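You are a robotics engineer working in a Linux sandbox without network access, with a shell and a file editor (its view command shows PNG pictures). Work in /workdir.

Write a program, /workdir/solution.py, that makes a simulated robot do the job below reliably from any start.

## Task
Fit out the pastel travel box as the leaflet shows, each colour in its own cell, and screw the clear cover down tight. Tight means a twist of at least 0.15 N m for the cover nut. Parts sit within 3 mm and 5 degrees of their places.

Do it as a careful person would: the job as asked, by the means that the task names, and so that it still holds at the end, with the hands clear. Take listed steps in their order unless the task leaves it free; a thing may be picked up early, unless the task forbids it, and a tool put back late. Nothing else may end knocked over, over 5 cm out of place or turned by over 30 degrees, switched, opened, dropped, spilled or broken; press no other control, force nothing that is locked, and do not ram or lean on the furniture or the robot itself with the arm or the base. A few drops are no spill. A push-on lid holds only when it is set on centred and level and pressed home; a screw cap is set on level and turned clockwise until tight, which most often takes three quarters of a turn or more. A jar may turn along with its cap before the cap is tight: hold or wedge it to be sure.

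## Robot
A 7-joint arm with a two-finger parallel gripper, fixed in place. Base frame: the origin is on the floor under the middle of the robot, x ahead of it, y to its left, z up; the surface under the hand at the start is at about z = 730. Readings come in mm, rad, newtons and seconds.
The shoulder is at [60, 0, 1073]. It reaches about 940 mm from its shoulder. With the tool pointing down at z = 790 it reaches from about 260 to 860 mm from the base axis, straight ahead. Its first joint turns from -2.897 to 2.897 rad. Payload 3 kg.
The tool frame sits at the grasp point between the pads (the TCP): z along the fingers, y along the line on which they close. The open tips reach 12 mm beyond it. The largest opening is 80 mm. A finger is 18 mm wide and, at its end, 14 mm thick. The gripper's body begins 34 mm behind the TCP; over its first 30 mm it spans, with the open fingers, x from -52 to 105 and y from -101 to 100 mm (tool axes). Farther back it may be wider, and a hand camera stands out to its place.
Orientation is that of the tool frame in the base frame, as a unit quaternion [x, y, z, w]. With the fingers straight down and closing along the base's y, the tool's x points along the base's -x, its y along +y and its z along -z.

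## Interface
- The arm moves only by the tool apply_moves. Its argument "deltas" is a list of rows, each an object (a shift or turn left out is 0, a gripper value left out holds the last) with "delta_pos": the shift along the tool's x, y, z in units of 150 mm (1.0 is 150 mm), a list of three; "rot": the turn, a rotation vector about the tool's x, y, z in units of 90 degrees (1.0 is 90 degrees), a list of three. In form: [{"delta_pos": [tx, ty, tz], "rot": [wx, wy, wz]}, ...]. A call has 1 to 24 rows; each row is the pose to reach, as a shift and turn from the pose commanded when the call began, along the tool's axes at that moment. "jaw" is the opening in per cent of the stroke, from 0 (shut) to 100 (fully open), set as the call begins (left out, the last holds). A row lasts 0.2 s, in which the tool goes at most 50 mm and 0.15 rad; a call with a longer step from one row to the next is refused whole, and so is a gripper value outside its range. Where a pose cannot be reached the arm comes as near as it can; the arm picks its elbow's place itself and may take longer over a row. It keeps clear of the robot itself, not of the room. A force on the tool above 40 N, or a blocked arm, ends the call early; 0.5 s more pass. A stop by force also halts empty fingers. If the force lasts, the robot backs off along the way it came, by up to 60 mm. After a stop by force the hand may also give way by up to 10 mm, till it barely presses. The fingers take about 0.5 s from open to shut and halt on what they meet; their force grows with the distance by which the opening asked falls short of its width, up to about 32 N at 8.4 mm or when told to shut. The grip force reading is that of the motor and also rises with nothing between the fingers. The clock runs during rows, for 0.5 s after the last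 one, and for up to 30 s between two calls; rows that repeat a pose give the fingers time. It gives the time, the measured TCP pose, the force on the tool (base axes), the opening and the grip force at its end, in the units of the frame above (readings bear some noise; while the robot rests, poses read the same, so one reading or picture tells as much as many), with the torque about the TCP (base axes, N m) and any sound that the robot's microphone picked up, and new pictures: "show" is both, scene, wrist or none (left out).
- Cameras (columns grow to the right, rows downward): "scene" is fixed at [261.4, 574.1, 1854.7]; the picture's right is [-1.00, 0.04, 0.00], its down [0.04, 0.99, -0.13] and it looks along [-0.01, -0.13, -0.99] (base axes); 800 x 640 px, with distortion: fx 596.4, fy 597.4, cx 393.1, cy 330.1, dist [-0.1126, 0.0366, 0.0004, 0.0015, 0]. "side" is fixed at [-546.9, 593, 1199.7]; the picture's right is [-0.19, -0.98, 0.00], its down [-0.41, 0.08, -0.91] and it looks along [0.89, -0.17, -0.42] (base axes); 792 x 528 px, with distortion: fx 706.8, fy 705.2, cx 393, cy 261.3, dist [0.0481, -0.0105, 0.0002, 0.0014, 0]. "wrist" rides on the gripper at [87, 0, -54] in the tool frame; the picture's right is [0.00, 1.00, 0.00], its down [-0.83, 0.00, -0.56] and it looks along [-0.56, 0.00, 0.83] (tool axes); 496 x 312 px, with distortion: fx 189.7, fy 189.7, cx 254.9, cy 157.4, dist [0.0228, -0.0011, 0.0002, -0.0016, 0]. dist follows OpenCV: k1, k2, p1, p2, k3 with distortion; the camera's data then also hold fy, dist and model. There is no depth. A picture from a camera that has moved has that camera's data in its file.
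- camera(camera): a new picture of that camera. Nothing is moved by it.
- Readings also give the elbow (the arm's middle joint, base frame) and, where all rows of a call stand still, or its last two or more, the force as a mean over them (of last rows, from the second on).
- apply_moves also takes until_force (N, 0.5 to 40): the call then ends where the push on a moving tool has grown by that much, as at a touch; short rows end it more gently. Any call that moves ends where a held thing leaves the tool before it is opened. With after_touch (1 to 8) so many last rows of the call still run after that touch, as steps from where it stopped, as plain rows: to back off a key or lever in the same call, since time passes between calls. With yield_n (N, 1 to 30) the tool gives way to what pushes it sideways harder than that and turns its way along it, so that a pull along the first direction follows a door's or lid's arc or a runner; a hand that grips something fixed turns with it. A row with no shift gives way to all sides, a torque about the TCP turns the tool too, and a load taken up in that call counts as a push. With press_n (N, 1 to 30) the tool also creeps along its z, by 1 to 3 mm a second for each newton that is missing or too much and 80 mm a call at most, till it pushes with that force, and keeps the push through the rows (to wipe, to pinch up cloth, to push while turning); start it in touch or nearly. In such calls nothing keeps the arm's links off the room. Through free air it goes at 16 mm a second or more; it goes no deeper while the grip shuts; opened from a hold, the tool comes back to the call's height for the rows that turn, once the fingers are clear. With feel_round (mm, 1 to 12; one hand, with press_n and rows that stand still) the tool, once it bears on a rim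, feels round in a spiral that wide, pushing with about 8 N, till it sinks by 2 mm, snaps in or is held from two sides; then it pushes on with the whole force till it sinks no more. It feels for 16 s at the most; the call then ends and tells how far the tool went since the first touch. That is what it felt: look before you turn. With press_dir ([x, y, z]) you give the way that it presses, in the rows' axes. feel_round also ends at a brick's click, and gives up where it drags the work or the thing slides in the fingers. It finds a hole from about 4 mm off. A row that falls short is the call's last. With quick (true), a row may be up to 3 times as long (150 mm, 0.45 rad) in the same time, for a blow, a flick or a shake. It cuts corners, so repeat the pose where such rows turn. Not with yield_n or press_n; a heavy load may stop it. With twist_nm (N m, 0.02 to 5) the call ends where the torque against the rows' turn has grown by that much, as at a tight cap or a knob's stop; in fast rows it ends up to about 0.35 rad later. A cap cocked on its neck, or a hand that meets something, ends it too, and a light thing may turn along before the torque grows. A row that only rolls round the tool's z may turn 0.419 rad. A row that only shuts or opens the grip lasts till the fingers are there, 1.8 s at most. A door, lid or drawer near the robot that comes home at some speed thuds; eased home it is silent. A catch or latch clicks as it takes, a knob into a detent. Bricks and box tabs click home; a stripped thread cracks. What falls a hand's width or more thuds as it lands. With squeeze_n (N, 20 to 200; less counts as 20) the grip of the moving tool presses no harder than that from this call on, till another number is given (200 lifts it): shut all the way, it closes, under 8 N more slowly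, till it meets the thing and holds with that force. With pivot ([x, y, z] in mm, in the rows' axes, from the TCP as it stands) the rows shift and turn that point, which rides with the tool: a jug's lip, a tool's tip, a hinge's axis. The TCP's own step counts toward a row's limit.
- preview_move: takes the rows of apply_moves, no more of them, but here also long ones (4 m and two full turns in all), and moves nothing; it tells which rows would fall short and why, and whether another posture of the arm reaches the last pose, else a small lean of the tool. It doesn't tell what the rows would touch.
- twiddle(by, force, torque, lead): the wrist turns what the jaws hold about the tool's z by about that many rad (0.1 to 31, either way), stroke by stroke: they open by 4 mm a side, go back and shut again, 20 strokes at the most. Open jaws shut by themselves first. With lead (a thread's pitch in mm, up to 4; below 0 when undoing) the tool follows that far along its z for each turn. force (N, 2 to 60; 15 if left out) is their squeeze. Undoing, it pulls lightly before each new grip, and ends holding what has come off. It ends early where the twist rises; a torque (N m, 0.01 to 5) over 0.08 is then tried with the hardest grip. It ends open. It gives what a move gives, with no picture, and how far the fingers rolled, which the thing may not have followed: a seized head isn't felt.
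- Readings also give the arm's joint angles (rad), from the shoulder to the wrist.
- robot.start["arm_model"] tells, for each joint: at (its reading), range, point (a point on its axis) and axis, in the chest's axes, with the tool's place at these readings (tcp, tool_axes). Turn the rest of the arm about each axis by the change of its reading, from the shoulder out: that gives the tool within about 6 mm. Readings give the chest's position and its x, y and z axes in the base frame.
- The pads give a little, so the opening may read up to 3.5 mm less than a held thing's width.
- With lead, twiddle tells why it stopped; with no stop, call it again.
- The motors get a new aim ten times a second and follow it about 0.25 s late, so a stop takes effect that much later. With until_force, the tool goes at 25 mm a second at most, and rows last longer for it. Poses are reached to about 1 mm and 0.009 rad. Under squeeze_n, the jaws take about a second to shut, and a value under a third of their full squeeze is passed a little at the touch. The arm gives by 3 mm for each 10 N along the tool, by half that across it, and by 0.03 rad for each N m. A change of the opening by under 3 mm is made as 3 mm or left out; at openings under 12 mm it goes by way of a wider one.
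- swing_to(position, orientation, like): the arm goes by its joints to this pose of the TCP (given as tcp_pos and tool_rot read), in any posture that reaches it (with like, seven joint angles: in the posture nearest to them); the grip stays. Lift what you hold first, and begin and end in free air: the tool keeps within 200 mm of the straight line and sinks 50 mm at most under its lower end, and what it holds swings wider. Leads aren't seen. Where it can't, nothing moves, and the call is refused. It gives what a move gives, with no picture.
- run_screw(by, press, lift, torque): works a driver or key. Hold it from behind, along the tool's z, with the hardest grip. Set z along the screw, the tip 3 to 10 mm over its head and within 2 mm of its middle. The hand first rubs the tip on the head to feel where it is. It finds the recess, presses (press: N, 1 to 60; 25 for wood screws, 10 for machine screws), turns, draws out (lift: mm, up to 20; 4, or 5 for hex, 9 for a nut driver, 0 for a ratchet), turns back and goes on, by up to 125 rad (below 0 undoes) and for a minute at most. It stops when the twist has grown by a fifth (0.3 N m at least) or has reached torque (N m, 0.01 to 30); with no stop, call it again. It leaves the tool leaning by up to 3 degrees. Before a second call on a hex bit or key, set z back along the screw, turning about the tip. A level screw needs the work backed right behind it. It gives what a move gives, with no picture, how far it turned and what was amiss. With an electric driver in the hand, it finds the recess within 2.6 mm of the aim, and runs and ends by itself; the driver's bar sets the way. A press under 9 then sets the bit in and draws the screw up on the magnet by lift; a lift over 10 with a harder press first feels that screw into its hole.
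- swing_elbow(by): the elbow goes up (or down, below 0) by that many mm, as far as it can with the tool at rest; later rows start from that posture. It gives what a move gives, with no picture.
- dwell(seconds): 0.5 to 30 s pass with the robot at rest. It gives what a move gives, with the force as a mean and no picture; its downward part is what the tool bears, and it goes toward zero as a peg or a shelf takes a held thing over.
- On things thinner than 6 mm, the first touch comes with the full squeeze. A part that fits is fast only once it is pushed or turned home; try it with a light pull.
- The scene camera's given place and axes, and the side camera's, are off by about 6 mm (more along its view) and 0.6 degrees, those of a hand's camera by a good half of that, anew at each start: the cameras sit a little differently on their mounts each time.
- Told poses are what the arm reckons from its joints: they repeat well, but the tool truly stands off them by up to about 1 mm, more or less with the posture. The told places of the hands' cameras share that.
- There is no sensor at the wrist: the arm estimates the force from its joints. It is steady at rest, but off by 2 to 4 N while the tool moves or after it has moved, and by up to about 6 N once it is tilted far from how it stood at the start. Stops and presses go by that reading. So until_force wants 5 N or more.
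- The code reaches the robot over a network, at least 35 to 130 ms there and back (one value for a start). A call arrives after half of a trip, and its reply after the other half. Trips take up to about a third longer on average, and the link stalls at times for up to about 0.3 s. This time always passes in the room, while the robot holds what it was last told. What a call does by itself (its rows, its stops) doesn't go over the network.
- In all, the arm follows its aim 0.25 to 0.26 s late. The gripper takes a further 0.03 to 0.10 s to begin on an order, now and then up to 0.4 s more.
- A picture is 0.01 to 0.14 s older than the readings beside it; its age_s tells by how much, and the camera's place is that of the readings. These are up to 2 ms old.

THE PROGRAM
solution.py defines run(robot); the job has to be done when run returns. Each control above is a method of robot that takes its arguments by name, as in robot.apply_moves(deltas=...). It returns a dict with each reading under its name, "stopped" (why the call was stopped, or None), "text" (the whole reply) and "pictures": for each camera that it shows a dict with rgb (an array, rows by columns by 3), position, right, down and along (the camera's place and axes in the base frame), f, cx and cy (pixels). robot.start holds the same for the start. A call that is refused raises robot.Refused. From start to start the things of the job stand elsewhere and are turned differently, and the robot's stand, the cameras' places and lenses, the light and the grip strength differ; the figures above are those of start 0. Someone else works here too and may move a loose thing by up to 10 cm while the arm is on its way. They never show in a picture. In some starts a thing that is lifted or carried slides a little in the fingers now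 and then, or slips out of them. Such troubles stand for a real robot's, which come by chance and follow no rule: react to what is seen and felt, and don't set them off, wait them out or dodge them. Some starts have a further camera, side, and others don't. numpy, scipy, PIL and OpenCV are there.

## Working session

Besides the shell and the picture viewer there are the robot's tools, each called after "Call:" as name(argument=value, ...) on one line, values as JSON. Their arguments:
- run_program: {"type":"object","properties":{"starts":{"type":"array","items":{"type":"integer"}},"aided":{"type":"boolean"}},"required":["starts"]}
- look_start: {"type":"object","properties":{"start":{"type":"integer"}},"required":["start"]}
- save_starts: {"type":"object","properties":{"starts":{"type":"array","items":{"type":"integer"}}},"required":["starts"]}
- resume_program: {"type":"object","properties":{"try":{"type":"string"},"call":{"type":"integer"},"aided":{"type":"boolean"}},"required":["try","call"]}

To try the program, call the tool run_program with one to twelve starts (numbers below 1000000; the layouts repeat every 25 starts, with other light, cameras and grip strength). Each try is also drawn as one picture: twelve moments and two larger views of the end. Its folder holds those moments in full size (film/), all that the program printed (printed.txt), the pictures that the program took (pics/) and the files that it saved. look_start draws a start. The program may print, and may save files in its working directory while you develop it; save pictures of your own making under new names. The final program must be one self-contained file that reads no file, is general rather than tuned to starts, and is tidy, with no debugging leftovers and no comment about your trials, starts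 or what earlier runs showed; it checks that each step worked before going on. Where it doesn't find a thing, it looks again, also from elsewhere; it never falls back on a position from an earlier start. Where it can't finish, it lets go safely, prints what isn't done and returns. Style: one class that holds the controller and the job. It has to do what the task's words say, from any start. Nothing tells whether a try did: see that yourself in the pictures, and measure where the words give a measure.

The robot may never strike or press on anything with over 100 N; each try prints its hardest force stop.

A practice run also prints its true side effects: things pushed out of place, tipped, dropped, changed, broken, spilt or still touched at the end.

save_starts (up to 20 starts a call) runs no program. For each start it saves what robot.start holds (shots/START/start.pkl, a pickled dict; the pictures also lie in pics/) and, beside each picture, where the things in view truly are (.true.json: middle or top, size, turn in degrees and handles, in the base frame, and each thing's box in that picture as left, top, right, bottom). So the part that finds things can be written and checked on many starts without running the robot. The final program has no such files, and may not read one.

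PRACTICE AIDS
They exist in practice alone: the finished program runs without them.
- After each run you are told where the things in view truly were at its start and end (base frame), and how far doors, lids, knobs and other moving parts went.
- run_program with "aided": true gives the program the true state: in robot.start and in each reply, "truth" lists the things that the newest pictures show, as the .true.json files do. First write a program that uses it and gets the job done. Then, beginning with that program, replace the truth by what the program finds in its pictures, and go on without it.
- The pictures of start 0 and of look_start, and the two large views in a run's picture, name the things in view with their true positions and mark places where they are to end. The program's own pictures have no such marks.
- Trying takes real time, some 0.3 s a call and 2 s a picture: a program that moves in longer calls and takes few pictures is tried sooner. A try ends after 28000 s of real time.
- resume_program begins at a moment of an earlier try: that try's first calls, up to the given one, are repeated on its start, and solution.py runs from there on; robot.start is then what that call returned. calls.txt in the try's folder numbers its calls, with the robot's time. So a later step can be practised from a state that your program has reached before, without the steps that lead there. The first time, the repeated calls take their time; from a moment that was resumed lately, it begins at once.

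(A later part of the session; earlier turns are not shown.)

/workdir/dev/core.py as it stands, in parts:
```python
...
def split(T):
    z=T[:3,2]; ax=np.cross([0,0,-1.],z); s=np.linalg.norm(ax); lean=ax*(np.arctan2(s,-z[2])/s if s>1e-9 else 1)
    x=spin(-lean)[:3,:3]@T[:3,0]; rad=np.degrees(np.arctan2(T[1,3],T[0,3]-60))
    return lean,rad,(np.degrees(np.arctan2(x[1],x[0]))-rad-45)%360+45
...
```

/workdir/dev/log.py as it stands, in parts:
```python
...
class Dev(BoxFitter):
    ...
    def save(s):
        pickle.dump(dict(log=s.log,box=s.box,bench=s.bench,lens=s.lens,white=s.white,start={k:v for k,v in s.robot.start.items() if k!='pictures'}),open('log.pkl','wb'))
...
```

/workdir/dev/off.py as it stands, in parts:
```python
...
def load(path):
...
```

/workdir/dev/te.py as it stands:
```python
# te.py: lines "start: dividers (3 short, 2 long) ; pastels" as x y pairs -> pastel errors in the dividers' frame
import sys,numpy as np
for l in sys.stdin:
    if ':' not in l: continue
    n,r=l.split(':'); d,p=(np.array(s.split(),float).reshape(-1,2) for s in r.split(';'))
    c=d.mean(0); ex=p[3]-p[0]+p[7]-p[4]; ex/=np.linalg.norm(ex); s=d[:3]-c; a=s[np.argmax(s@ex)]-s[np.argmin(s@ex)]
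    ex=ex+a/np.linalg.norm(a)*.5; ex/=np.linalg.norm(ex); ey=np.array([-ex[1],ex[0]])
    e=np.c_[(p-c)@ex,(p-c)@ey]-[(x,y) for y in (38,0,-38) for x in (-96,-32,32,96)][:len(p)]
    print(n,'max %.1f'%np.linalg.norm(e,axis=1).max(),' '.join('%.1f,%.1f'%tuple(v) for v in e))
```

Call:
run_program(starts=[41010,52011,63012,74013,85014,96015,17016,28017,39018,40019,51020,62021])

```text
start 41010: the program ran to its end; ended at 1129 s after 936 calls; force stops 0; side effects: none; picture: runs/083_start41010/film.png
truly, at the start (base frame, mm): pastel travel box middle [577.0, 70.0, 764.0], turned -90.0 degrees; short divider middle [716.0, 367.0, 747.0], turned -137.0 degrees; short divider middle [705.0, 118.0, 747.0], turned -90.0 degrees; short divider middle [705.0, -34.0, 747.0], turned -90.0 degrees; long divider middle [432.0, 70.0, 747.0], turned -90.0 degrees; long divider middle [468.0, 70.0, 747.0], turned -90.0 degrees; jumbo pastel middle [504.0, 449.0, 748.0], turned -32.0 degrees; jumbo pastel middle [493.0, 307.0, 748.0], turned 66.0 degrees; jumbo pastel middle [505.0, 517.0, 739.0], turned -173.0 degrees; jumbo pastel middle [415.0, 243.0, 748.0], turned -162.0 degrees; jumbo pastel middle [561.0, 262.0, 748.0], turned 5.0 degrees; jumbo pastel middle [627.0, 363.0, 748.0], turned -93.0 degrees; jumbo pastel middle [528.0, 577.0, 739.0], turned 73.0 degrees; jumbo pastel middle [627.0, 281.0, 748.0], turned -94.0 degrees; jumbo pastel middle [612.0, 452.0, 748.0], turned 30.0 degrees; jumbo pastel middle [677.0, 450.0, 748.0], turned -59.0 degrees
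truly, at the end (base frame, mm): pastel travel box middle [578.0, 67.0, 764.0], turned -90.0 degrees; short divider middle [588.0, 3.0, 755.0], turned -180.0 degrees; short divider middle [588.0, 131.0, 755.0], turned 0.0 degrees; short divider middle [588.0, 67.0, 755.0], turned 0.0 degrees; long divider middle [569.0, 67.0, 755.0], turned -90.0 degrees; long divider middle [607.0, 67.0, 755.0], turned -90.0 degrees; jumbo pastel middle [625.0, 162.0, 756.0], turned -90.0 degrees; jumbo pastel middle [626.0, 98.0, 756.0], turned 90.0 degrees; jumbo pastel middle [626.0, 35.0, 756.0], turned 90.0 degrees; jumbo pastel middle [626.0, -29.0, 756.0], turned 90.0 degrees; jumbo pastel middle [588.0, 163.0, 756.0], turned -90.0 degrees; jumbo pastel middle [588.0, 97.0, 756.0], turned -90.0 degrees; jumbo pastel middle [588.0, 34.0, 756.0], turned 90.0 degrees; jumbo pastel middle [588.0, -30.0, 756.0], turned -90.0 degrees; jumbo pastel middle [550.0, 162.0, 756.0], turned 90.0 degrees; jumbo pastel middle [550.0, 98.0, 756.0], turned -90.0 degrees
The box is fitted out and both nuts are tight.

start 52011: the program ran to its end; ended at 1348 s after 1050 calls; force stops 0; side effects: none; picture: runs/083_start52011/film.png
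truly, at the start (base frame, mm): pastel travel box middle [594.0, 15.0, 764.0], turned -89.0 degrees; short divider middle [696.0, 130.0, 747.0], turned -82.0 degrees; short divider middle [721.0, 64.0, 747.0], turned -89.0 degrees; short divider middle [723.0, -88.0, 747.0], turned -89.0 degrees; long divider middle [449.0, 13.0, 747.0], turned -89.0 degrees; long divider middle [485.0, 13.0, 747.0], turned -89.0 degrees; jumbo pastel middle [581.0, 307.0, 748.0], turned -90.0 degrees; jumbo pastel middle [603.0, 414.0, 748.0], turned -24.0 degrees; jumbo pastel middle [531.0, 286.0, 748.0], turned -154.0 degrees; jumbo pastel middle [449.0, 346.0, 748.0], turned -58.0 degrees; jumbo pastel middle [446.0, 241.0, 748.0], turned 89.0 degrees; jumbo pastel middle [733.0, 320.0, 748.0], turned -139.0 degrees; jumbo pastel middle [451.0, 507.0, 739.0], turned 178.0 degrees; jumbo pastel middle [667.0, 315.0, 748.0], turned -160.0 degrees; jumbo pastel middle [522.0, 225.0, 748.0], turned -85.0 degrees; jumbo pastel middle [692.0, 245.0, 748.0], turned -34.0 degrees
truly, at the end (base frame, mm): pastel travel box middle [574.0, 17.0, 764.0], turned -90.0 degrees; short divider middle [584.0, -47.0, 755.0], turned 0.0 degrees; short divider middle [584.0, 17.0, 755.0], turned -180.0 degrees; short divider middle [584.0, 81.0, 755.0], turned 0.0 degrees; long divider middle [565.0, 17.0, 755.0], turned -90.0 degrees; long divider middle [603.0, 17.0, 755.0], turned -90.0 degrees; jumbo pastel middle [622.0, 113.0, 756.0], turned -90.0 degrees; jumbo pastel middle [622.0, 50.0, 756.0], turned -89.0 degrees; jumbo pastel middle [622.0, -14.0, 756.0], turned 90.0 degrees; jumbo pastel middle [623.0, -79.0, 756.0], turned -90.0 degrees; jumbo pastel middle [584.0, 113.0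, 756.0], turned 90.0 degrees; jumbo pastel middle [584.0, 49.0, 756.0], turned -89.0 degrees; jumbo pastel middle [584.0, -14.0, 756.0], turned 90.0 degrees; jumbo pastel middle [584.0, -78.0, 756.0], turned 91.0 degrees; jumbo pastel middle [546.0, 113.0, 756.0], turned -90.0 degrees; jumbo pastel middle [545.0, 50.0, 756.0], turned -90.0 degrees
The box is fitted out and both nuts are tight.

start 63012: the program ran to its end; ended at 1171 s after 960 calls; force stops 0; side effects: none; picture: runs/083_start63012/film.png
truly, at the start (base frame, mm): pastel travel box middle [465.0, 422.0, 764.0], turned -45.0 degrees; short divider middle [400.0, 763.0, 747.0], turned -95.0 degrees; short divider middle [521.0, 547.0, 747.0], turned -45.0 degrees; short divider middle [629.0, 439.0, 747.0], turned -45.0 degrees; long divider middle [392.0, 265.0, 747.0], turned 123.0 degrees; long divider middle [387.0, 345.0, 747.0], turned -45.0 degrees; jumbo pastel middle [268.0, 414.0, 748.0], turned -48.0 degrees; jumbo pastel middle [130.0, 794.0, 739.0], turned -49.0 degrees; jumbo pastel middle [333.0, 595.0, 748.0], turned -113.0 degrees; jumbo pastel middle [204.0, 555.0, 748.0], turned 15.0 degrees; jumbo pastel middle [134.0, 525.0, 748.0], turned 176.0 degrees; jumbo pastel middle [363.0, 663.0, 748.0], turned 104.0 degrees; jumbo pastel middle [212.0, 730.0, 748.0], turned -129.0 degrees; jumbo pastel middle [281.0, 762.0, 748.0], turned -144.0 degrees; jumbo pastel middle [49.0, 710.0, 739.0], turned -176.0 degrees; jumbo pastel middle [229.0, 820.0, 739.0], turned -123.0 degrees
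truly, at the end (base frame, mm): pastel travel box middle [462.0, 426.0, 764.0], turned -45.0 degrees; short divider middle [514.0, 388.0, 755.0], turned -135.0 degrees; short divider middle [424.0, 479.0, 755.0], turned 45.0 degrees; short divider middle [469.0, 434.0, 755.0], turned 45.0 degrees; long divider middle [455.0, 420.0, 755.0], turned 135.0 degrees; long divider middle [482.0, 447.0, 755.0], turned -45.0 degrees; jumbo pastel middle [429.0, 527.0, 756.0], turned -45.0 degrees; jumbo pastel middle [474.0, 482.0, 756.0], turned -45.0 degrees; jumbo pastel middle [518.0, 438.0, 756.0], turned 135.0 degrees; jumbo pastel middle [563.0, 392.0, 756.0], turned -45.0 degrees; jumbo pastel middle [401.0, 502.0, 756.0], turned 135.0 degrees; jumbo pastel middle [447.0, 455.0, 756.0], turned 135.0 degrees; jumbo pastel middle [492.0, 412.0, 756.0], turned 135.0 degrees; jumbo pastel middle [536.0, 366.0, 756.0], turned 135.0 degrees; jumbo pastel middle [375.0, 474.0, 756.0], turned 135.0 degrees; jumbo pastel middle [419.0, 430.0, 756.0], turned 135.0 degrees
The box is fitted out and both nuts are tight.

start 74013: the program ran to its end; ended at 1211 s after 986 calls; force stops 0; side effects: none; picture: runs/083_start74013/film.png
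truly, at the start (base frame, mm): pastel travel box middle [538.0, 472.0, 764.0], turned -44.0 degrees; short divider middle [388.0, 748.0, 747.0], turned -48.0 degrees; short divider middle [594.0, 596.0, 747.0], turned -44.0 degrees; short divider middle [702.0, 490.0, 747.0], turned -44.0 degrees; long divider middle [452.0, 333.0, 747.0], turned -50.0 degrees; long divider middle [462.0, 393.0, 747.0], turned -44.0 degrees; jumbo pastel middle [198.0, 705.0, 748.0], turned 171.0 degrees; jumbo pastel middle [260.0, 566.0, 748.0], turned -146.0 degrees; jumbo pastel middle [346.0, 643.0, 748.0], turned -73.0 degrees; jumbo pastel middle [191.0, 564.0, 748.0], turned -45.0 degrees; jumbo pastel middle [223.0, 617.0, 748.0], turned 46.0 degrees; jumbo pastel middle [429.0, 762.0, 748.0], turned -59.0 degrees; jumbo pastel middle [289.0, 704.0, 748.0], turned 133.0 degrees; jumbo pastel middle [423.0, 655.0, 748.0], turned -49.0 degrees; jumbo pastel middle [339.0, 569.0, 748.0], turned -40.0 degrees; jumbo pastel middle [272.0, 806.0, 747.0], turned 77.0 degrees
truly, at the end (base frame, mm): pastel travel box middle [543.0, 471.0, 764.0], turned -44.0 degrees; short divider middle [595.0, 433.0, 755.0], turned -134.0 degrees; short divider middle [550.0, 478.0, 755.0], turned -134.0 degrees; short divider middle [504.0, 522.0, 755.0], turned 46.0 degrees; long divider middle [537.0, 464.0, 755.0], turned -44.0 degrees; long divider middle [563.0, 491.0, 755.0], turned -44.0 degrees; jumbo pastel middle [508.0, 572.0, 756.0], turned 136.0 degrees; jumbo pastel middle [553.0, 528.0, 756.0], turned 136.0 degrees; jumbo pastel middle [601.0, 482.0, 756.0], turned -44.0 degrees; jumbo pastel middle [646.0, 438.0, 756.0], turned -44.0 degrees; jumbo pastel middle [480.0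, 545.0, 756.0], turned -44.0 degrees; jumbo pastel middle [528.0, 500.0, 756.0], turned -44.0 degrees; jumbo pastel middle [573.0, 455.0, 756.0], turned 135.0 degrees; jumbo pastel middle [620.0, 410.0, 756.0], turned -44.0 degrees; jumbo pastel middle [455.0, 517.0, 756.0], turned -44.0 degrees; jumbo pastel middle [501.0, 472.0, 756.0], turned -45.0 degrees
The box is fitted out and both nuts are tight.

start 85014: the program ran to its end; ended at 1293 s after 991 calls; force stops 0; side effects: none; picture: runs/083_start85014/film.png
truly, at the start (base frame, mm): pastel travel box middle [359.0, 458.0, 764.0], turned -45.0 degrees; short divider middle [274.0, 794.0, 747.0], turned 47.0 degrees; short divider middle [448.0, 513.0, 747.0], turned -40.0 degrees; short divider middle [523.0, 474.0, 747.0], turned -45.0 degrees; long divider middle [256.0, 355.0, 747.0], turned -45.0 degrees; long divider middle [281.0, 380.0, 747.0], turned -45.0 degrees; jumbo pastel middle [156.0, 675.0, 748.0], turned 42.0 degrees; jumbo pastel middle [5.0, 598.0, 748.0], turned -36.0 degrees; jumbo pastel middle [112.0, 598.0, 748.0], turned 36.0 degrees; jumbo pastel middle [-33.0, 750.0, 739.0], turned 135.0 degrees; jumbo pastel middle [71.0, 547.0, 748.0], turned -150.0 degrees; jumbo pastel middle [220.0, 721.0, 748.0], turned -33.0 degrees; jumbo pastel middle [50.0, 836.0, 739.0], turned 12.0 degrees; jumbo pastel middle [245.0, 642.0, 748.0], turned -49.0 degrees; jumbo pastel middle [160.0, 557.0, 748.0], turned -41.0 degrees; jumbo pastel middle [153.0, 803.0, 748.0], turned 0.0 degrees
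truly, at the end (base frame, mm): pastel travel box middle [348.0, 440.0, 764.0], turned -45.0 degrees; short divider middle [399.0, 401.0, 755.0], turned 45.0 degrees; short divider middle [355.0, 447.0, 755.0], turned 45.0 degrees; short divider middle [310.0, 492.0, 755.0], turned 45.0 degrees; long divider middle [341.0, 434.0, 755.0], turned -45.0 degrees; long divider middle [368.0, 460.0, 755.0], turned -45.0 degrees; jumbo pastel middle [315.0, 541.0, 756.0], turned 135.0 degrees; jumbo pastel middle [359.0, 496.0, 756.0], turned -45.0 degrees; jumbo pastel middle [404.0, 450.0, 756.0], turned -46.0 degrees; jumbo pastel middle [450.0, 405.0, 756.0], turned 135.0 degrees; jumbo pastel middle [288.0, 514.0, 756.0], turned -46.0 degrees; jumbo pastel middle [333.0, 468.0, 756.0], turned -45.0 degrees; jumbo pastel middle [378.0, 423.0, 756.0], turned -45.0 degrees; jumbo pastel middle [422.0, 378.0, 756.0], turned -45.0 degrees; jumbo pastel middle [260.0, 489.0, 756.0], turned -45.0 degrees; jumbo pastel middle [305.0, 442.0, 756.0], turned -45.0 degrees
The box is fitted out and both nuts are tight.

start 96015: the program ran to its end; ended at 1213 s after 961 calls; force stops 0; side effects: none; picture: runs/083_start96015/film.png
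truly, at the start (base frame, mm): pastel travel box middle [465.0, 352.0, 764.0], turned -45.0 degrees; short divider middle [414.0, 583.0, 747.0], turned -45.0 degrees; short divider middle [521.0, 476.0, 747.0], turned -45.0 degrees; short divider middle [629.0, 368.0, 747.0], turned -45.0 degrees; long divider middle [362.0, 249.0, 747.0], turned -45.0 degrees; long divider middle [387.0, 274.0, 747.0], turned -45.0 degrees; jumbo pastel middle [229.0, 618.0, 748.0], turned 6.0 degrees; jumbo pastel middle [154.0, 660.0, 745.0], turned 165.0 degrees; jumbo pastel middle [308.0, 494.0, 748.0], turned -51.0 degrees; jumbo pastel middle [58.0, 700.0, 739.0], turned 115.0 degrees; jumbo pastel middle [57.0, 605.0, 739.0], turned 173.0 degrees; jumbo pastel middle [329.0, 698.0, 748.0], turned 60.0 degrees; jumbo pastel middle [138.0, 506.0, 748.0], turned -79.0 degrees; jumbo pastel middle [339.0, 578.0, 748.0], turned 166.0 degrees; jumbo pastel middle [258.0, 456.0, 748.0], turned -35.0 degrees; jumbo pastel middle [279.0, 726.0, 748.0], turned -28.0 degrees
truly, at the end (base frame, mm): pastel travel box middle [464.0, 353.0, 764.0], turned -45.0 degrees; short divider middle [426.0, 405.0, 755.0], turned -135.0 degrees; short divider middle [516.0, 315.0, 755.0], turned -135.0 degrees; short divider middle [471.0, 360.0, 755.0], turned 45.0 degrees; long divider middle [458.0, 346.0, 755.0], turned -45.0 degrees; long divider middle [485.0, 374.0, 755.0], turned -45.0 degrees; jumbo pastel middle [430.0, 455.0, 756.0], turned -45.0 degrees; jumbo pastel middle [476.0, 410.0, 756.0], turned 135.0 degrees; jumbo pastel middle [522.0, 364.0, 756.0], turned -45.0 degrees; jumbo pastel middle [567.0, 318.0, 756.0], turned 135.0 degrees; jumbo pastel middle [403.0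, 427.0, 756.0], turned 135.0 degrees; jumbo pastel middle [448.0, 383.0, 756.0], turned -45.0 degrees; jumbo pastel middle [494.0, 337.0, 756.0], turned -45.0 degrees; jumbo pastel middle [539.0, 291.0, 756.0], turned 134.0 degrees; jumbo pastel middle [377.0, 401.0, 756.0], turned -46.0 degrees; jumbo pastel middle [422.0, 356.0, 756.0], turned -45.0 degrees
The box is fitted out and both nuts are tight.

start 17016: the program ran to its end; ended at 1262 s after 958 calls; force stops 0; side effects: none; picture: runs/083_start17016/film.png
truly, at the start (base frame, mm): pastel travel box middle [579.0, 18.0, 764.0], turned -90.0 degrees; short divider middle [708.0, 218.0, 747.0], turned -90.0 degrees; short divider middle [707.0, 66.0, 747.0], turned -90.0 degrees; short divider middle [707.0, -86.0, 747.0], turned -90.0 degrees; long divider middle [434.0, 19.0, 747.0], turned -90.0 degrees; long divider middle [470.0, 19.0, 747.0], turned -90.0 degrees; jumbo pastel middle [617.0, 302.0, 748.0], turned -31.0 degrees; jumbo pastel middle [461.0, 249.0, 748.0], turned 178.0 degrees; jumbo pastel middle [570.0, 229.0, 748.0], turned -96.0 degrees; jumbo pastel middle [479.0, 409.0, 748.0], turned -129.0 degrees; jumbo pastel middle [610.0, 398.0, 748.0], turned -136.0 degrees; jumbo pastel middle [704.0, 496.0, 739.0], turned 35.0 degrees; jumbo pastel middle [513.0, 521.0, 739.0], turned 40.0 degrees; jumbo pastel middle [673.0, 217.0, 748.0], turned -67.0 degrees; jumbo pastel middle [544.0, 403.0, 748.0], turned -67.0 degrees; jumbo pastel middle [693.0, 405.0, 748.0], turned -168.0 degrees
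truly, at the end (base frame, mm): pastel travel box middle [581.0, 16.0, 764.0], turned -91.0 degrees; short divider middle [591.0, 16.0, 755.0], turned 179.0 degrees; short divider middle [592.0, 80.0, 755.0], turned -1.0 degrees; short divider middle [590.0, -48.0, 755.0], turned -1.0 degrees; long divider middle [572.0, 16.0, 755.0], turned -91.0 degrees; long divider middle [610.0, 15.0, 755.0], turned -91.0 degrees; jumbo pastel middle [630.0, 111.0, 756.0], turned -90.0 degrees; jumbo pastel middle [629.0, 48.0, 756.0], turned 90.0 degrees; jumbo pastel middle [628.0, -17.0, 756.0], turned -91.0 degrees; jumbo pastel middle [628.0, -80.0, 756.0], turned 89.0 degrees; jumbo pastel middle [592.0, 111.0, 756.0], turned -91.0 degrees; jumbo pastel middle [591.0, 47.0, 756.0], turned 90.0 degrees; jumbo pastel middle [591.0, -16.0, 756.0], turned -90.0 degrees; jumbo pastel middle [591.0, -80.0, 756.0], turned -90.0 degrees; jumbo pastel middle [555.0, 112.0, 756.0], turned -90.0 degrees; jumbo pastel middle [553.0, 48.0, 756.0], turned 90.0 degrees
The box is fitted out and both nuts are tight.

start 28017: the program ran to its end; ended at 1468 s after 1078 calls; force stops 0; side effects: none; picture: runs/083_start28017/film.png
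truly, at the start (base frame, mm): pastel travel box middle [535.0, 422.0, 764.0], turned -45.0 degrees; short divider middle [244.0, 815.0, 738.0], turned -118.0 degrees; short divider middle [592.0, 547.0, 747.0], turned -45.0 degrees; short divider middle [699.0, 439.0, 747.0], turned -45.0 degrees; long divider middle [433.0, 320.0, 747.0], turned -45.0 degrees; long divider middle [458.0, 345.0, 747.0], turned -45.0 degrees; jumbo pastel middle [321.0, 622.0, 748.0], turned -46.0 degrees; jumbo pastel middle [313.0, 484.0, 748.0], turned -58.0 degrees; jumbo pastel middle [421.0, 593.0, 748.0], turned 1.0 degrees; jumbo pastel middle [221.0, 565.0, 748.0], turned 68.0 degrees; jumbo pastel middle [298.0, 713.0, 748.0], turned 117.0 degrees; jumbo pastel middle [487.0, 640.0, 748.0], turned 145.0 degrees; jumbo pastel middle [224.0, 701.0, 748.0], turned -54.0 degrees; jumbo pastel middle [382.0, 776.0, 748.0], turned 51.0 degrees; jumbo pastel middle [337.0, 522.0, 748.0], turned -41.0 degrees; jumbo pastel middle [453.0, 749.0, 748.0], turned 6.0 degrees
truly, at the end (base frame, mm): pastel travel box middle [539.0, 420.0, 764.0], turned -45.0 degrees; short divider middle [591.0, 381.0, 755.0], turned -135.0 degrees; short divider middle [546.0, 427.0, 755.0], turned -135.0 degrees; short divider middle [501.0, 473.0, 755.0], turned 45.0 degrees; long divider middle [532.0, 414.0, 755.0], turned -45.0 degrees; long divider middle [559.0, 441.0, 755.0], turned -45.0 degrees; jumbo pastel middle [506.0, 522.0, 756.0], turned -46.0 degrees; jumbo pastel middle [551.0, 477.0, 756.0], turned -46.0 degrees; jumbo pastel middle [595.0, 432.0, 756.0], turned -46.0 degrees; jumbo pastel middle [639.0, 387.0, 756.0], turned -46.0 degrees; jumbo pastel middle [480.0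, 495.0, 756.0], turned 134.0 degrees; jumbo pastel middle [524.0, 450.0, 756.0], turned 134.0 degrees; jumbo pastel middle [569.0, 405.0, 756.0], turned -45.0 degrees; jumbo pastel middle [613.0, 360.0, 756.0], turned -45.0 degrees; jumbo pastel middle [452.0, 469.0, 756.0], turned -46.0 degrees; jumbo pastel middle [495.0, 424.0, 756.0], turned -46.0 degrees
The box is fitted out and both nuts are tight.

start 39018: the program ran to its end; ended at 1129 s after 949 calls; force stops 0; side effects: none; picture: runs/083_start39018/film.png
truly, at the start (base frame, mm): pastel travel box middle [543.0, -72.0, 764.0], turned -90.0 degrees; short divider middle [642.0, 208.0, 747.0], turned 0.0 degrees; short divider middle [671.0, -23.0, 747.0], turned -90.0 degrees; short divider middle [672.0, -175.0, 747.0], turned -90.0 degrees; long divider middle [398.0, -73.0, 747.0], turned -90.0 degrees; long divider middle [434.0, -73.0, 747.0], turned -90.0 degrees; jumbo pastel middle [531.0, 221.0, 748.0], turned -90.0 degrees; jumbo pastel middle [505.0, 300.0, 748.0], turned 37.0 degrees; jumbo pastel middle [367.0, 147.0, 748.0], turned -90.0 degrees; jumbo pastel middle [399.0, 287.0, 748.0], turned 147.0 degrees; jumbo pastel middle [575.0, 297.0, 748.0], turned 101.0 degrees; jumbo pastel middle [653.0, 371.0, 739.0], turned -172.0 degrees; jumbo pastel middle [389.0, 465.0, 739.0], turned -91.0 degrees; jumbo pastel middle [591.0, 139.0, 748.0], turned -94.0 degrees; jumbo pastel middle [565.0, 422.0, 739.0], turned 87.0 degrees; jumbo pastel middle [653.0, 279.0, 748.0], turned -159.0 degrees
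truly, at the end (base frame, mm): pastel travel box middle [543.0, -70.0, 764.0], turned -90.0 degrees; short divider middle [554.0, -134.0, 755.0], turned 0.0 degrees; short divider middle [553.0, -70.0, 755.0], turned -180.0 degrees; short divider middle [552.0, -6.0, 755.0], turned 0.0 degrees; long divider middle [534.0, -70.0, 755.0], turned -90.0 degrees; long divider middle [572.0, -70.0, 755.0], turned -90.0 degrees; jumbo pastel middle [591.0, 27.0, 756.0], turned -90.0 degrees; jumbo pastel middle [591.0, -36.0, 756.0], turned -90.0 degrees; jumbo pastel middle [592.0, -101.0, 756.0], turned -90.0 degrees; jumbo pastel middle [591.0, -166.0, 756.0], turned 90.0 degrees; jumbo pastel middle [552.0, 26.0, 756.0], turned 90.0 degrees; jumbo pastel middle [553.0, -38.0, 756.0], turned 91.0 degrees; jumbo pastel middle [553.0, -102.0, 756.0], turned -90.0 degrees; jumbo pastel middle [554.0, -166.0, 756.0], turned -90.0 degrees; jumbo pastel middle [514.0, 26.0, 756.0], turned 90.0 degrees; jumbo pastel middle [515.0, -37.0, 756.0], turned 90.0 degrees
The box is fitted out and both nuts are tight.

start 40019: the program ran to its end; ended at 1534 s after 1178 calls; force stops 0; side effects: none; picture: runs/083_start40019/film.png
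truly, at the start (base frame, mm): pastel travel box middle [577.0, 120.0, 764.0], turned -90.0 degrees; short divider middle [694.0, 392.0, 747.0], turned -120.0 degrees; short divider middle [705.0, 168.0, 747.0], turned -90.0 degrees; short divider middle [705.0, 16.0, 747.0], turned -90.0 degrees; long divider middle [432.0, 120.0, 747.0], turned -90.0 degrees; long divider middle [468.0, 120.0, 747.0], turned -90.0 degrees; jumbo pastel middle [463.0, 479.0, 748.0], turned 87.0 degrees; jumbo pastel middle [502.0, 356.0, 748.0], turned 36.0 degrees; jumbo pastel middle [569.0, 359.0, 748.0], turned -123.0 degrees; jumbo pastel middle [415.0, 511.0, 748.0], turned -122.0 degrees; jumbo pastel middle [577.0, 429.0, 748.0], turned 61.0 degrees; jumbo pastel middle [686.0, 493.0, 748.0], turned 171.0 degrees; jumbo pastel middle [488.0, 599.0, 739.0], turned -91.0 degrees; jumbo pastel middle [670.0, 572.0, 739.0], turned -18.0 degrees; jumbo pastel middle [622.0, 612.0, 739.0], turned -139.0 degrees; jumbo pastel middle [743.0, 470.0, 748.0], turned 73.0 degrees
truly, at the end (base frame, mm): pastel travel box middle [574.0, 124.0, 764.0], turned -90.0 degrees; short divider middle [583.0, 60.0, 755.0], turned 180.0 degrees; short divider middle [584.0, 188.0, 755.0], turned 0.0 degrees; short divider middle [584.0, 124.0, 755.0], turned 0.0 degrees; long divider middle [565.0, 125.0, 755.0], turned -90.0 degrees; long divider middle [603.0, 124.0, 755.0], turned -90.0 degrees; jumbo pastel middle [622.0, 220.0, 756.0], turned 90.0 degrees; jumbo pastel middle [622.0, 156.0, 756.0], turned 90.0 degrees; jumbo pastel middle [621.0, 92.0, 756.0], turned -90.0 degrees; jumbo pastel middle [621.0, 28.0, 756.0], turned -90.0 degrees; jumbo pastel middle [584.0, 220.0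, 756.0], turned 90.0 degrees; jumbo pastel middle [584.0, 157.0, 756.0], turned 90.0 degrees; jumbo pastel middle [583.0, 92.0, 756.0], turned -90.0 degrees; jumbo pastel middle [583.0, 29.0, 756.0], turned 90.0 degrees; jumbo pastel middle [546.0, 220.0, 756.0], turned -90.0 degrees; jumbo pastel middle [546.0, 156.0, 756.0], turned 90.0 degrees
The box is fitted out and both nuts are tight.

start 51020: the program ran to its end; ended at 1435 s after 1055 calls; force stops 0; side effects: none; picture: runs/083_start51020/film.png
truly, at the start (base frame, mm): pastel travel box middle [499.0, 362.0, 764.0], turned -48.0 degrees; short divider middle [365.0, 747.0, 747.0], turned -177.0 degrees; short divider middle [576.0, 422.0, 747.0], turned 134.0 degrees; short divider middle [663.0, 371.0, 747.0], turned -48.0 degrees; long divider middle [391.0, 265.0, 747.0], turned -48.0 degrees; long divider middle [418.0, 289.0, 747.0], turned -48.0 degrees; jumbo pastel middle [158.0, 483.0, 748.0], turned -46.0 degrees; jumbo pastel middle [50.0, 599.0, 739.0], turned -158.0 degrees; jumbo pastel middle [369.0, 501.0, 748.0], turned -126.0 degrees; jumbo pastel middle [210.0, 676.0, 747.0], turned -45.0 degrees; jumbo pastel middle [206.0, 492.0, 748.0], turned -51.0 degrees; jumbo pastel middle [339.0, 613.0, 748.0], turned -51.0 degrees; jumbo pastel middle [215.0, 603.0, 748.0], turned 161.0 degrees; jumbo pastel middle [454.0, 597.0, 748.0], turned 92.0 degrees; jumbo pastel middle [311.0, 526.0, 748.0], turned 39.0 degrees; jumbo pastel middle [442.0, 684.0, 748.0], turned 120.0 degrees
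truly, at the end (base frame, mm): pastel travel box middle [495.0, 354.0, 764.0], turned -48.0 degrees; short divider middle [545.0, 313.0, 755.0], turned -138.0 degrees; short divider middle [502.0, 361.0, 755.0], turned 42.0 degrees; short divider middle [459.0, 408.0, 755.0], turned 42.0 degrees; long divider middle [488.0, 348.0, 755.0], turned -48.0 degrees; long divider middle [516.0, 373.0, 755.0], turned -48.0 degrees; jumbo pastel middle [465.0, 457.0, 756.0], turned -48.0 degrees; jumbo pastel middle [509.0, 410.0, 756.0], turned 132.0 degrees; jumbo pastel middle [552.0, 363.0, 756.0], turned 132.0 degrees; jumbo pastel middle [595.0, 314.0, 756.0], turned -48.0 degrees; jumbo pastel middle [438.0, 432.0, 756.0], turned -48.0 degrees; jumbo pastel middle [481.0, 384.0, 756.0], turned -48.0 degrees; jumbo pastel middle [524.0, 336.0, 756.0], turned 132.0 degrees; jumbo pastel middle [567.0, 289.0, 756.0], turned 132.0 degrees; jumbo pastel middle [409.0, 407.0, 756.0], turned -48.0 degrees; jumbo pastel middle [453.0, 359.0, 756.0], turned 132.0 degrees
The box is fitted out and both nuts are tight.

start 62021: the program ran to its end; ended at 1609 s after 1215 calls; force stops 0; side effects: none; picture: runs/083_start62021/film.png
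truly, at the start (base frame, mm): pastel travel box middle [500.0, 387.0, 764.0], turned -45.0 degrees; short divider middle [380.0, 636.0, 747.0], turned -59.0 degrees; short divider middle [556.0, 511.0, 747.0], turned -45.0 degrees; short divider middle [570.0, 191.0, 747.0], turned -128.0 degrees; long divider middle [397.0, 284.0, 747.0], turned -45.0 degrees; long divider middle [423.0, 310.0, 747.0], turned -45.0 degrees; jumbo pastel middle [238.0, 432.0, 748.0], turned -27.0 degrees; jumbo pastel middle [184.0, 771.0, 739.0], turned -53.0 degrees; jumbo pastel middle [133.0, 626.0, 746.0], turned 148.0 degrees; jumbo pastel middle [165.0, 686.0, 739.0], turned -145.0 degrees; jumbo pastel middle [173.0, 529.0, 748.0], turned -19.0 degrees; jumbo pastel middle [328.0, 629.0, 748.0], turned -48.0 degrees; jumbo pastel middle [223.0, 614.0, 748.0], turned -133.0 degrees; jumbo pastel middle [280.0, 747.0, 748.0], turned 77.0 degrees; jumbo pastel middle [363.0, 544.0, 748.0], turned 169.0 degrees; jumbo pastel middle [368.0, 726.0, 748.0], turned -126.0 degrees
truly, at the end (base frame, mm): pastel travel box middle [501.0, 386.0, 764.0], turned -45.0 degrees; short divider middle [508.0, 393.0, 755.0], turned -135.0 degrees; short divider middle [462.0, 438.0, 755.0], turned 45.0 degrees; short divider middle [553.0, 348.0, 755.0], turned -135.0 degrees; long divider middle [494.0, 380.0, 755.0], turned -45.0 degrees; long divider middle [521.0, 407.0, 755.0], turned -45.0 degrees; jumbo pastel middle [467.0, 488.0, 756.0], turned -45.0 degrees; jumbo pastel middle [513.0, 442.0, 756.0], turned -45.0 degrees; jumbo pastel middle [557.0, 397.0, 756.0], turned 135.0 degrees; jumbo pastel middle [602.0, 353.0, 756.0], turned 135.0 degrees; jumbo pastel middle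 [440.0, 460.0, 756.0], turned -45.0 degrees; jumbo pastel middle [486.0, 415.0, 756.0], turned -45.0 degrees; jumbo pastel middle [530.0, 371.0, 756.0], turned 135.0 degrees; jumbo pastel middle [575.0, 326.0, 756.0], turned -45.0 degrees; jumbo pastel middle [413.0, 434.0, 756.0], turned 135.0 degrees; jumbo pastel middle [459.0, 389.0, 756.0], turned 135.0 degrees
The box is fitted out and both nuts are tight.
```

```bash
cd /workdir && python dev/te.py <<'E'
41010: 588 3 588 131 588 67 569 67 607 67; 625 162 626 98 626 35 626 -29 588 163 588 97 588 34 588 -30 550 162 550 98
52011: 584 -47 584 17 584 81 565 17 603 17; 622 113 622 50 622 -14 623 -79 584 113 584 49 584 -14 584 -78 546 113 545 50
63012: 514 388 424 479 469 434 455 420 482 447; 429 527 474 482 518 438 563 392 401 502 447 455 492 412 536 366 375 474 419 430
74013: 595 433 550 478 504 522 537 464 563 491; 508 572 553 528 601 482 646 438 480 545 528 500 573 455 620 410 455 517 501 472
85014: 399 401 355 447 310 492 341 434 368 460; 315 541 359 496 404 450 450 405 288 514 333 468 378 423 422 378 260 489 305 442
96015: 426 405 516 315 471 360 458 346 485 374; 430 455 476 410 522 364 567 318 403 427 448 383 494 337 539 291 377 401 422 356
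17016: 591 16 592 80 590 -48 572 16 610 15; 630 111 629 48 628 -17 628 -80 592 111 591 47 591 -16 591 -80 555 112 553 48
28017: 591 381 546 427 501 473 532 414 559 441; 506 522 551 477 595 432 639 387 480 495 524 450 569 405 613 360 452 469 495 424
39018: 554 -134 553 -70 552 -6 534 -70 572 -70; 591 27 591 -36 592 -101 591 -166 552 26 553 -38 553 -102 554 -166 514 26 515 -37
40019: 583 60 584 188 584 124 565 125 603 124; 622 220 622 156 621 92 621 28 584 220 584 157 583 92 583 29 546 220 546 156
51020: 545 313 502 361 459 408 488 348 516 373; 465 457 509 410 552 363 595 314 438 432 481 384 524 336 567 289 409 407 453 359
62021: 508 393 462 438 553 348 494 380 521 407; 467 488 513 442 557 397 602 353 440 460 486 415 530 371 575 326 413 434 459 389
E
ls runs/083_start41010 runs/083_start41010/film; ls runs/083_start41010/pics | tail -5; tail -5 runs/083_start41010/calls.txt | cut -c1-250
```

```text
41010 max 2.0 1.1,-0.8 1.1,0.1 0.1,-0.1 0.1,-0.2 0.0,0.2 2.0,0.1 1.0,-0.1 1.0,-0.2 0.9,0.2 0.9,0.1
52011 max 1.4 0.1,0.2 -0.9,0.1 -0.9,-0.1 0.1,0.8 0.0,0.2 0.0,0.1 -1.0,-0.1 -1.0,-0.2 -0.1,0.2 -1.1,-0.9
63012 max 1.7 1.7,-0.5 1.3,-0.2 -0.5,0.0 -0.1,-0.4 -0.3,0.0 1.5,-0.4 -0.3,1.3 -0.7,0.1 1.3,-0.2 -0.5,0.1
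74013 max 1.9 0.2,0.6 -0.8,0.4 1.7,0.8 0.6,0.6 -1.0,-0.3 0.8,0.9 0.4,-0.1 1.5,0.4 0.5,0.2 0.9,-0.0
85014 max 1.8 1.1,-0.1 0.0,-0.3 0.4,-0.6 0.7,0.6 1.4,-0.3 1.7,-0.5 1.4,-0.0 0.3,-0.3 -0.5,0.2 0.6,-0.7
96015 max 1.4 -0.3,0.0 0.0,0.7 1.1,0.7 1.4,0.0 0.4,-0.8 -0.7,-0.1 0.4,-0.1 0.7,-0.8 0.4,0.4 0.0,0.4
17016 max 1.0 0.4,0.0 -0.6,-0.3 0.4,-0.7 -0.6,-0.0 0.8,0.0 0.8,-0.3 -0.2,0.3 -0.2,1.0 0.2,1.0 0.2,-0.3
28017 max 2.0 0.5,0.1 0.1,0.6 -0.9,0.5 -2.0,0.3 1.5,0.6 0.5,0.4 0.1,1.0 -1.0,0.8 0.4,0.4 -1.3,-0.5
39018 max 1.7 -0.7,0.8 -1.7,0.3 -0.7,0.7 0.3,-0.8 -0.0,-0.2 0.0,0.3 -0.0,-0.3 0.0,0.2 -0.3,-0.2 -1.3,0.3
40019 max 0.8 -0.0,-0.4 -0.0,0.0 -0.0,-0.6 -0.0,-0.2 0.2,-0.4 -0.8,0.0 0.2,-0.6 -0.8,-0.2 0.4,-0.4 0.4,0.0
51020 max 1.0 -0.3,-0.7 0.1,0.3 -0.2,0.7 1.0,-0.3 0.1,0.5 0.6,0.1 1.0,-0.2 0.7,0.1 -0.8,0.2 0.3,0.6
62021 max 1.5 0.4,0.6 1.4,0.4 0.4,-0.5 -0.7,0.0 1.0,-0.3 1.3,0.2 -0.5,0.0 -0.8,-0.2 0.1,0.3 0.5,0.8
runs/083_start41010:
calls.txt
film
film.png
pics
printed.txt
solution.py

runs/083_start41010/film:
00_0s.png
01_36s.png
02_59s.png
03_134s.png
04_204s.png
05_284s.png
06_352s.png
07_494s.png
08_680s.png
09_882s.png
10_979s.png
11_1129s.png
897_wrist.png
983_wrist.json
983_wrist.png
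985_wrist.json
985_wrist.png
932 1123.4 s apply_moves
933 1123.5 s camera
934 1124.5 s apply_moves
935 1126.0 s apply_moves
936 1128.6 s apply_moves
```

View /workdir/runs/083_start62021/film.png

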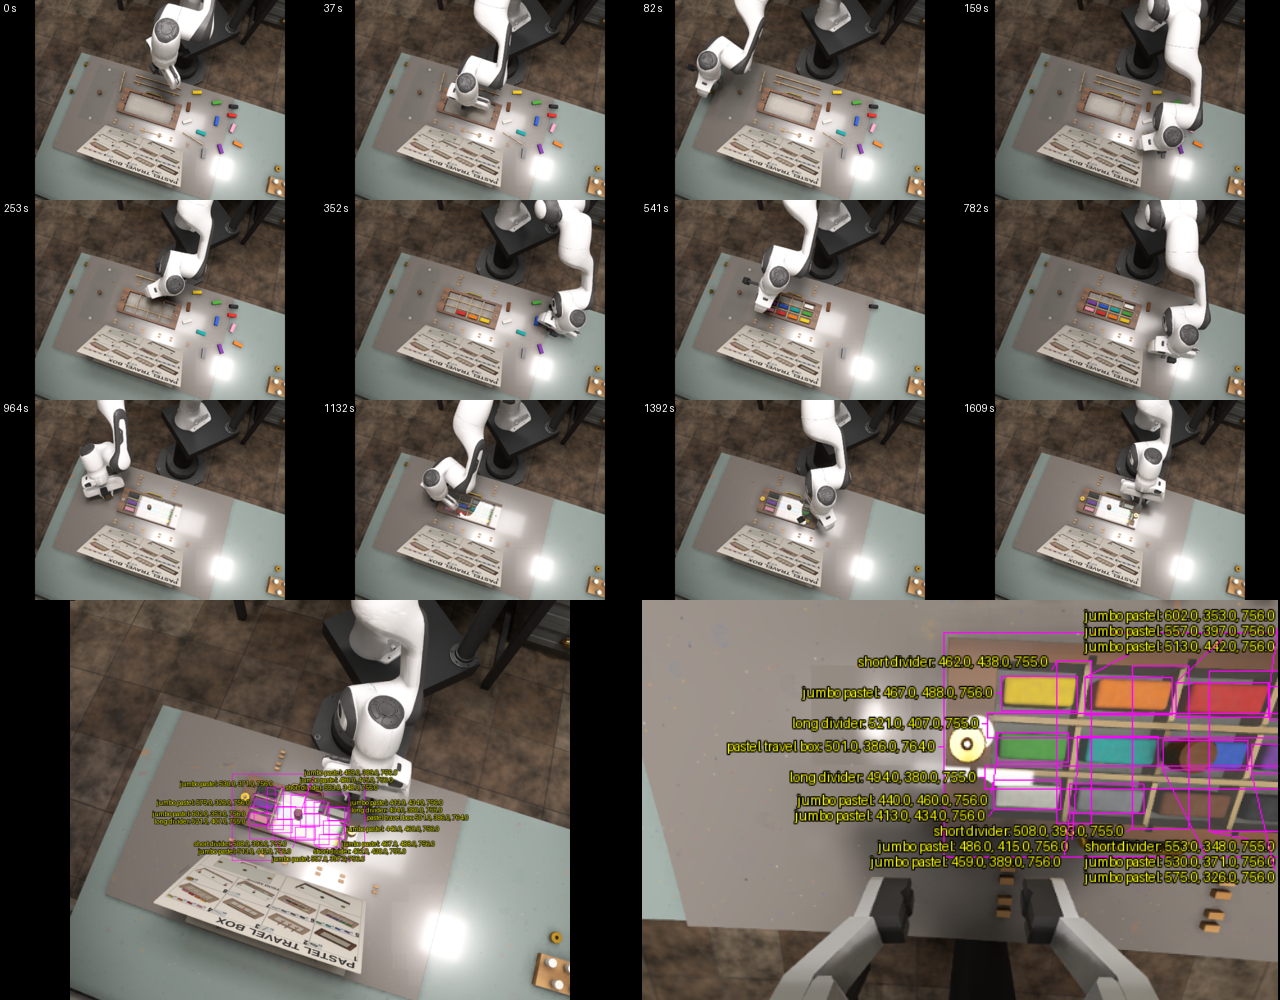

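```bash
cd /workdir && cat > dev/ends.py <<'E'
import sys,glob,os,json,numpy as np,cv2
from PIL import Image,ImageDraw
tag=sys.argv[1]; rows=[]
for d in sorted(glob.glob(f'runs/{tag}_start*')):
    ps=sorted(glob.glob(d+'/pics/*_wrist.png'),key=lambda p:int(os.path.basename(p).split('_')[0]))
    print(d,len(ps),[os.path.basename(p).split('_')[0] for p in ps[-10:]])
    ims=[Image.open(p).convert('RGB') for p in (ps[-4],ps[-1])] if False else None
    rows.append((d,ps))
W,H=496,312
for k in range(0,len(rows),6):
    sheet=Image.new('RGB',(W*4,H*3))
    for i,(d,ps) in enumerate(rows[k:k+6]):
        # the last picture, and the last one from the other end of the box
        pos=[np.array(json.load(open(p[:-4]+'.json'))['position']) for p in ps]
        j=max(n for n in range(len(ps)) if np.linalg.norm((pos[n]-pos[-1])[:2])>200 and abs(pos[n][2]-pos[-1][2])<25 and np.linalg.norm((pos[n]-pos[-1])[:2])<420) 
        for c,p in enumerate((ps[-1],ps[j])):
            im=Image.open(p).convert('RGB'); ImageDraw.Draw(im).text((4,4),d.split('start')[1]+' '+os.path.basename(p),fill=(255,255,0))
            sheet.paste(im,(W*(2*(i%2)+c),H*(i//2)))
    sheet.save(f'/tmp/ends_{tag}_{k//6}.png')
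E
python dev/ends.py 083
```

```text
runs/083_start17016 151 ['767', '769', '772', '774', '780', '782', '790', '918', '1006', '1008']
runs/083_start28017 188 ['893', '895', '898', '900', '906', '908', '914', '1042', '1131', '1133']
runs/083_start39018 149 ['755', '757', '761', '763', '769', '771', '779', '907', '996', '999']
runs/083_start40019 239 ['992', '994', '996', '998', '1004', '1006', '1012', '1140', '1229', '1231']
runs/083_start41010 150 ['746', '749', '751', '754', '760', '762', '768', '897', '983', '985']
runs/083_start51020 186 ['866', '868', '871', '873', '880', '882', '889', '1017', '1105', '1107']
runs/083_start52011 185 ['858', '860', '863', '865', '872', '874', '884', '1012', '1098', '1100']
runs/083_start62021 264 ['1033', '1035', '1038', '1040', '1046', '1048', '1057', '1184', '1270', '1272']
runs/083_start63012 154 ['763', '765', '776', '778', '784', '786', '794', '922', '1008', '1010']
runs/083_start74013 155 ['794', '796', '800', '802', '809', '811', '817', '946', '1036', '1038']
runs/083_start85014 160 ['802', '804', '808', '810', '816', '818', '826', '954', '1040', '1042']
runs/083_start96015 153 ['764', '766', '779', '781', '787', '789', '795', '924', '1010', '1012']
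```

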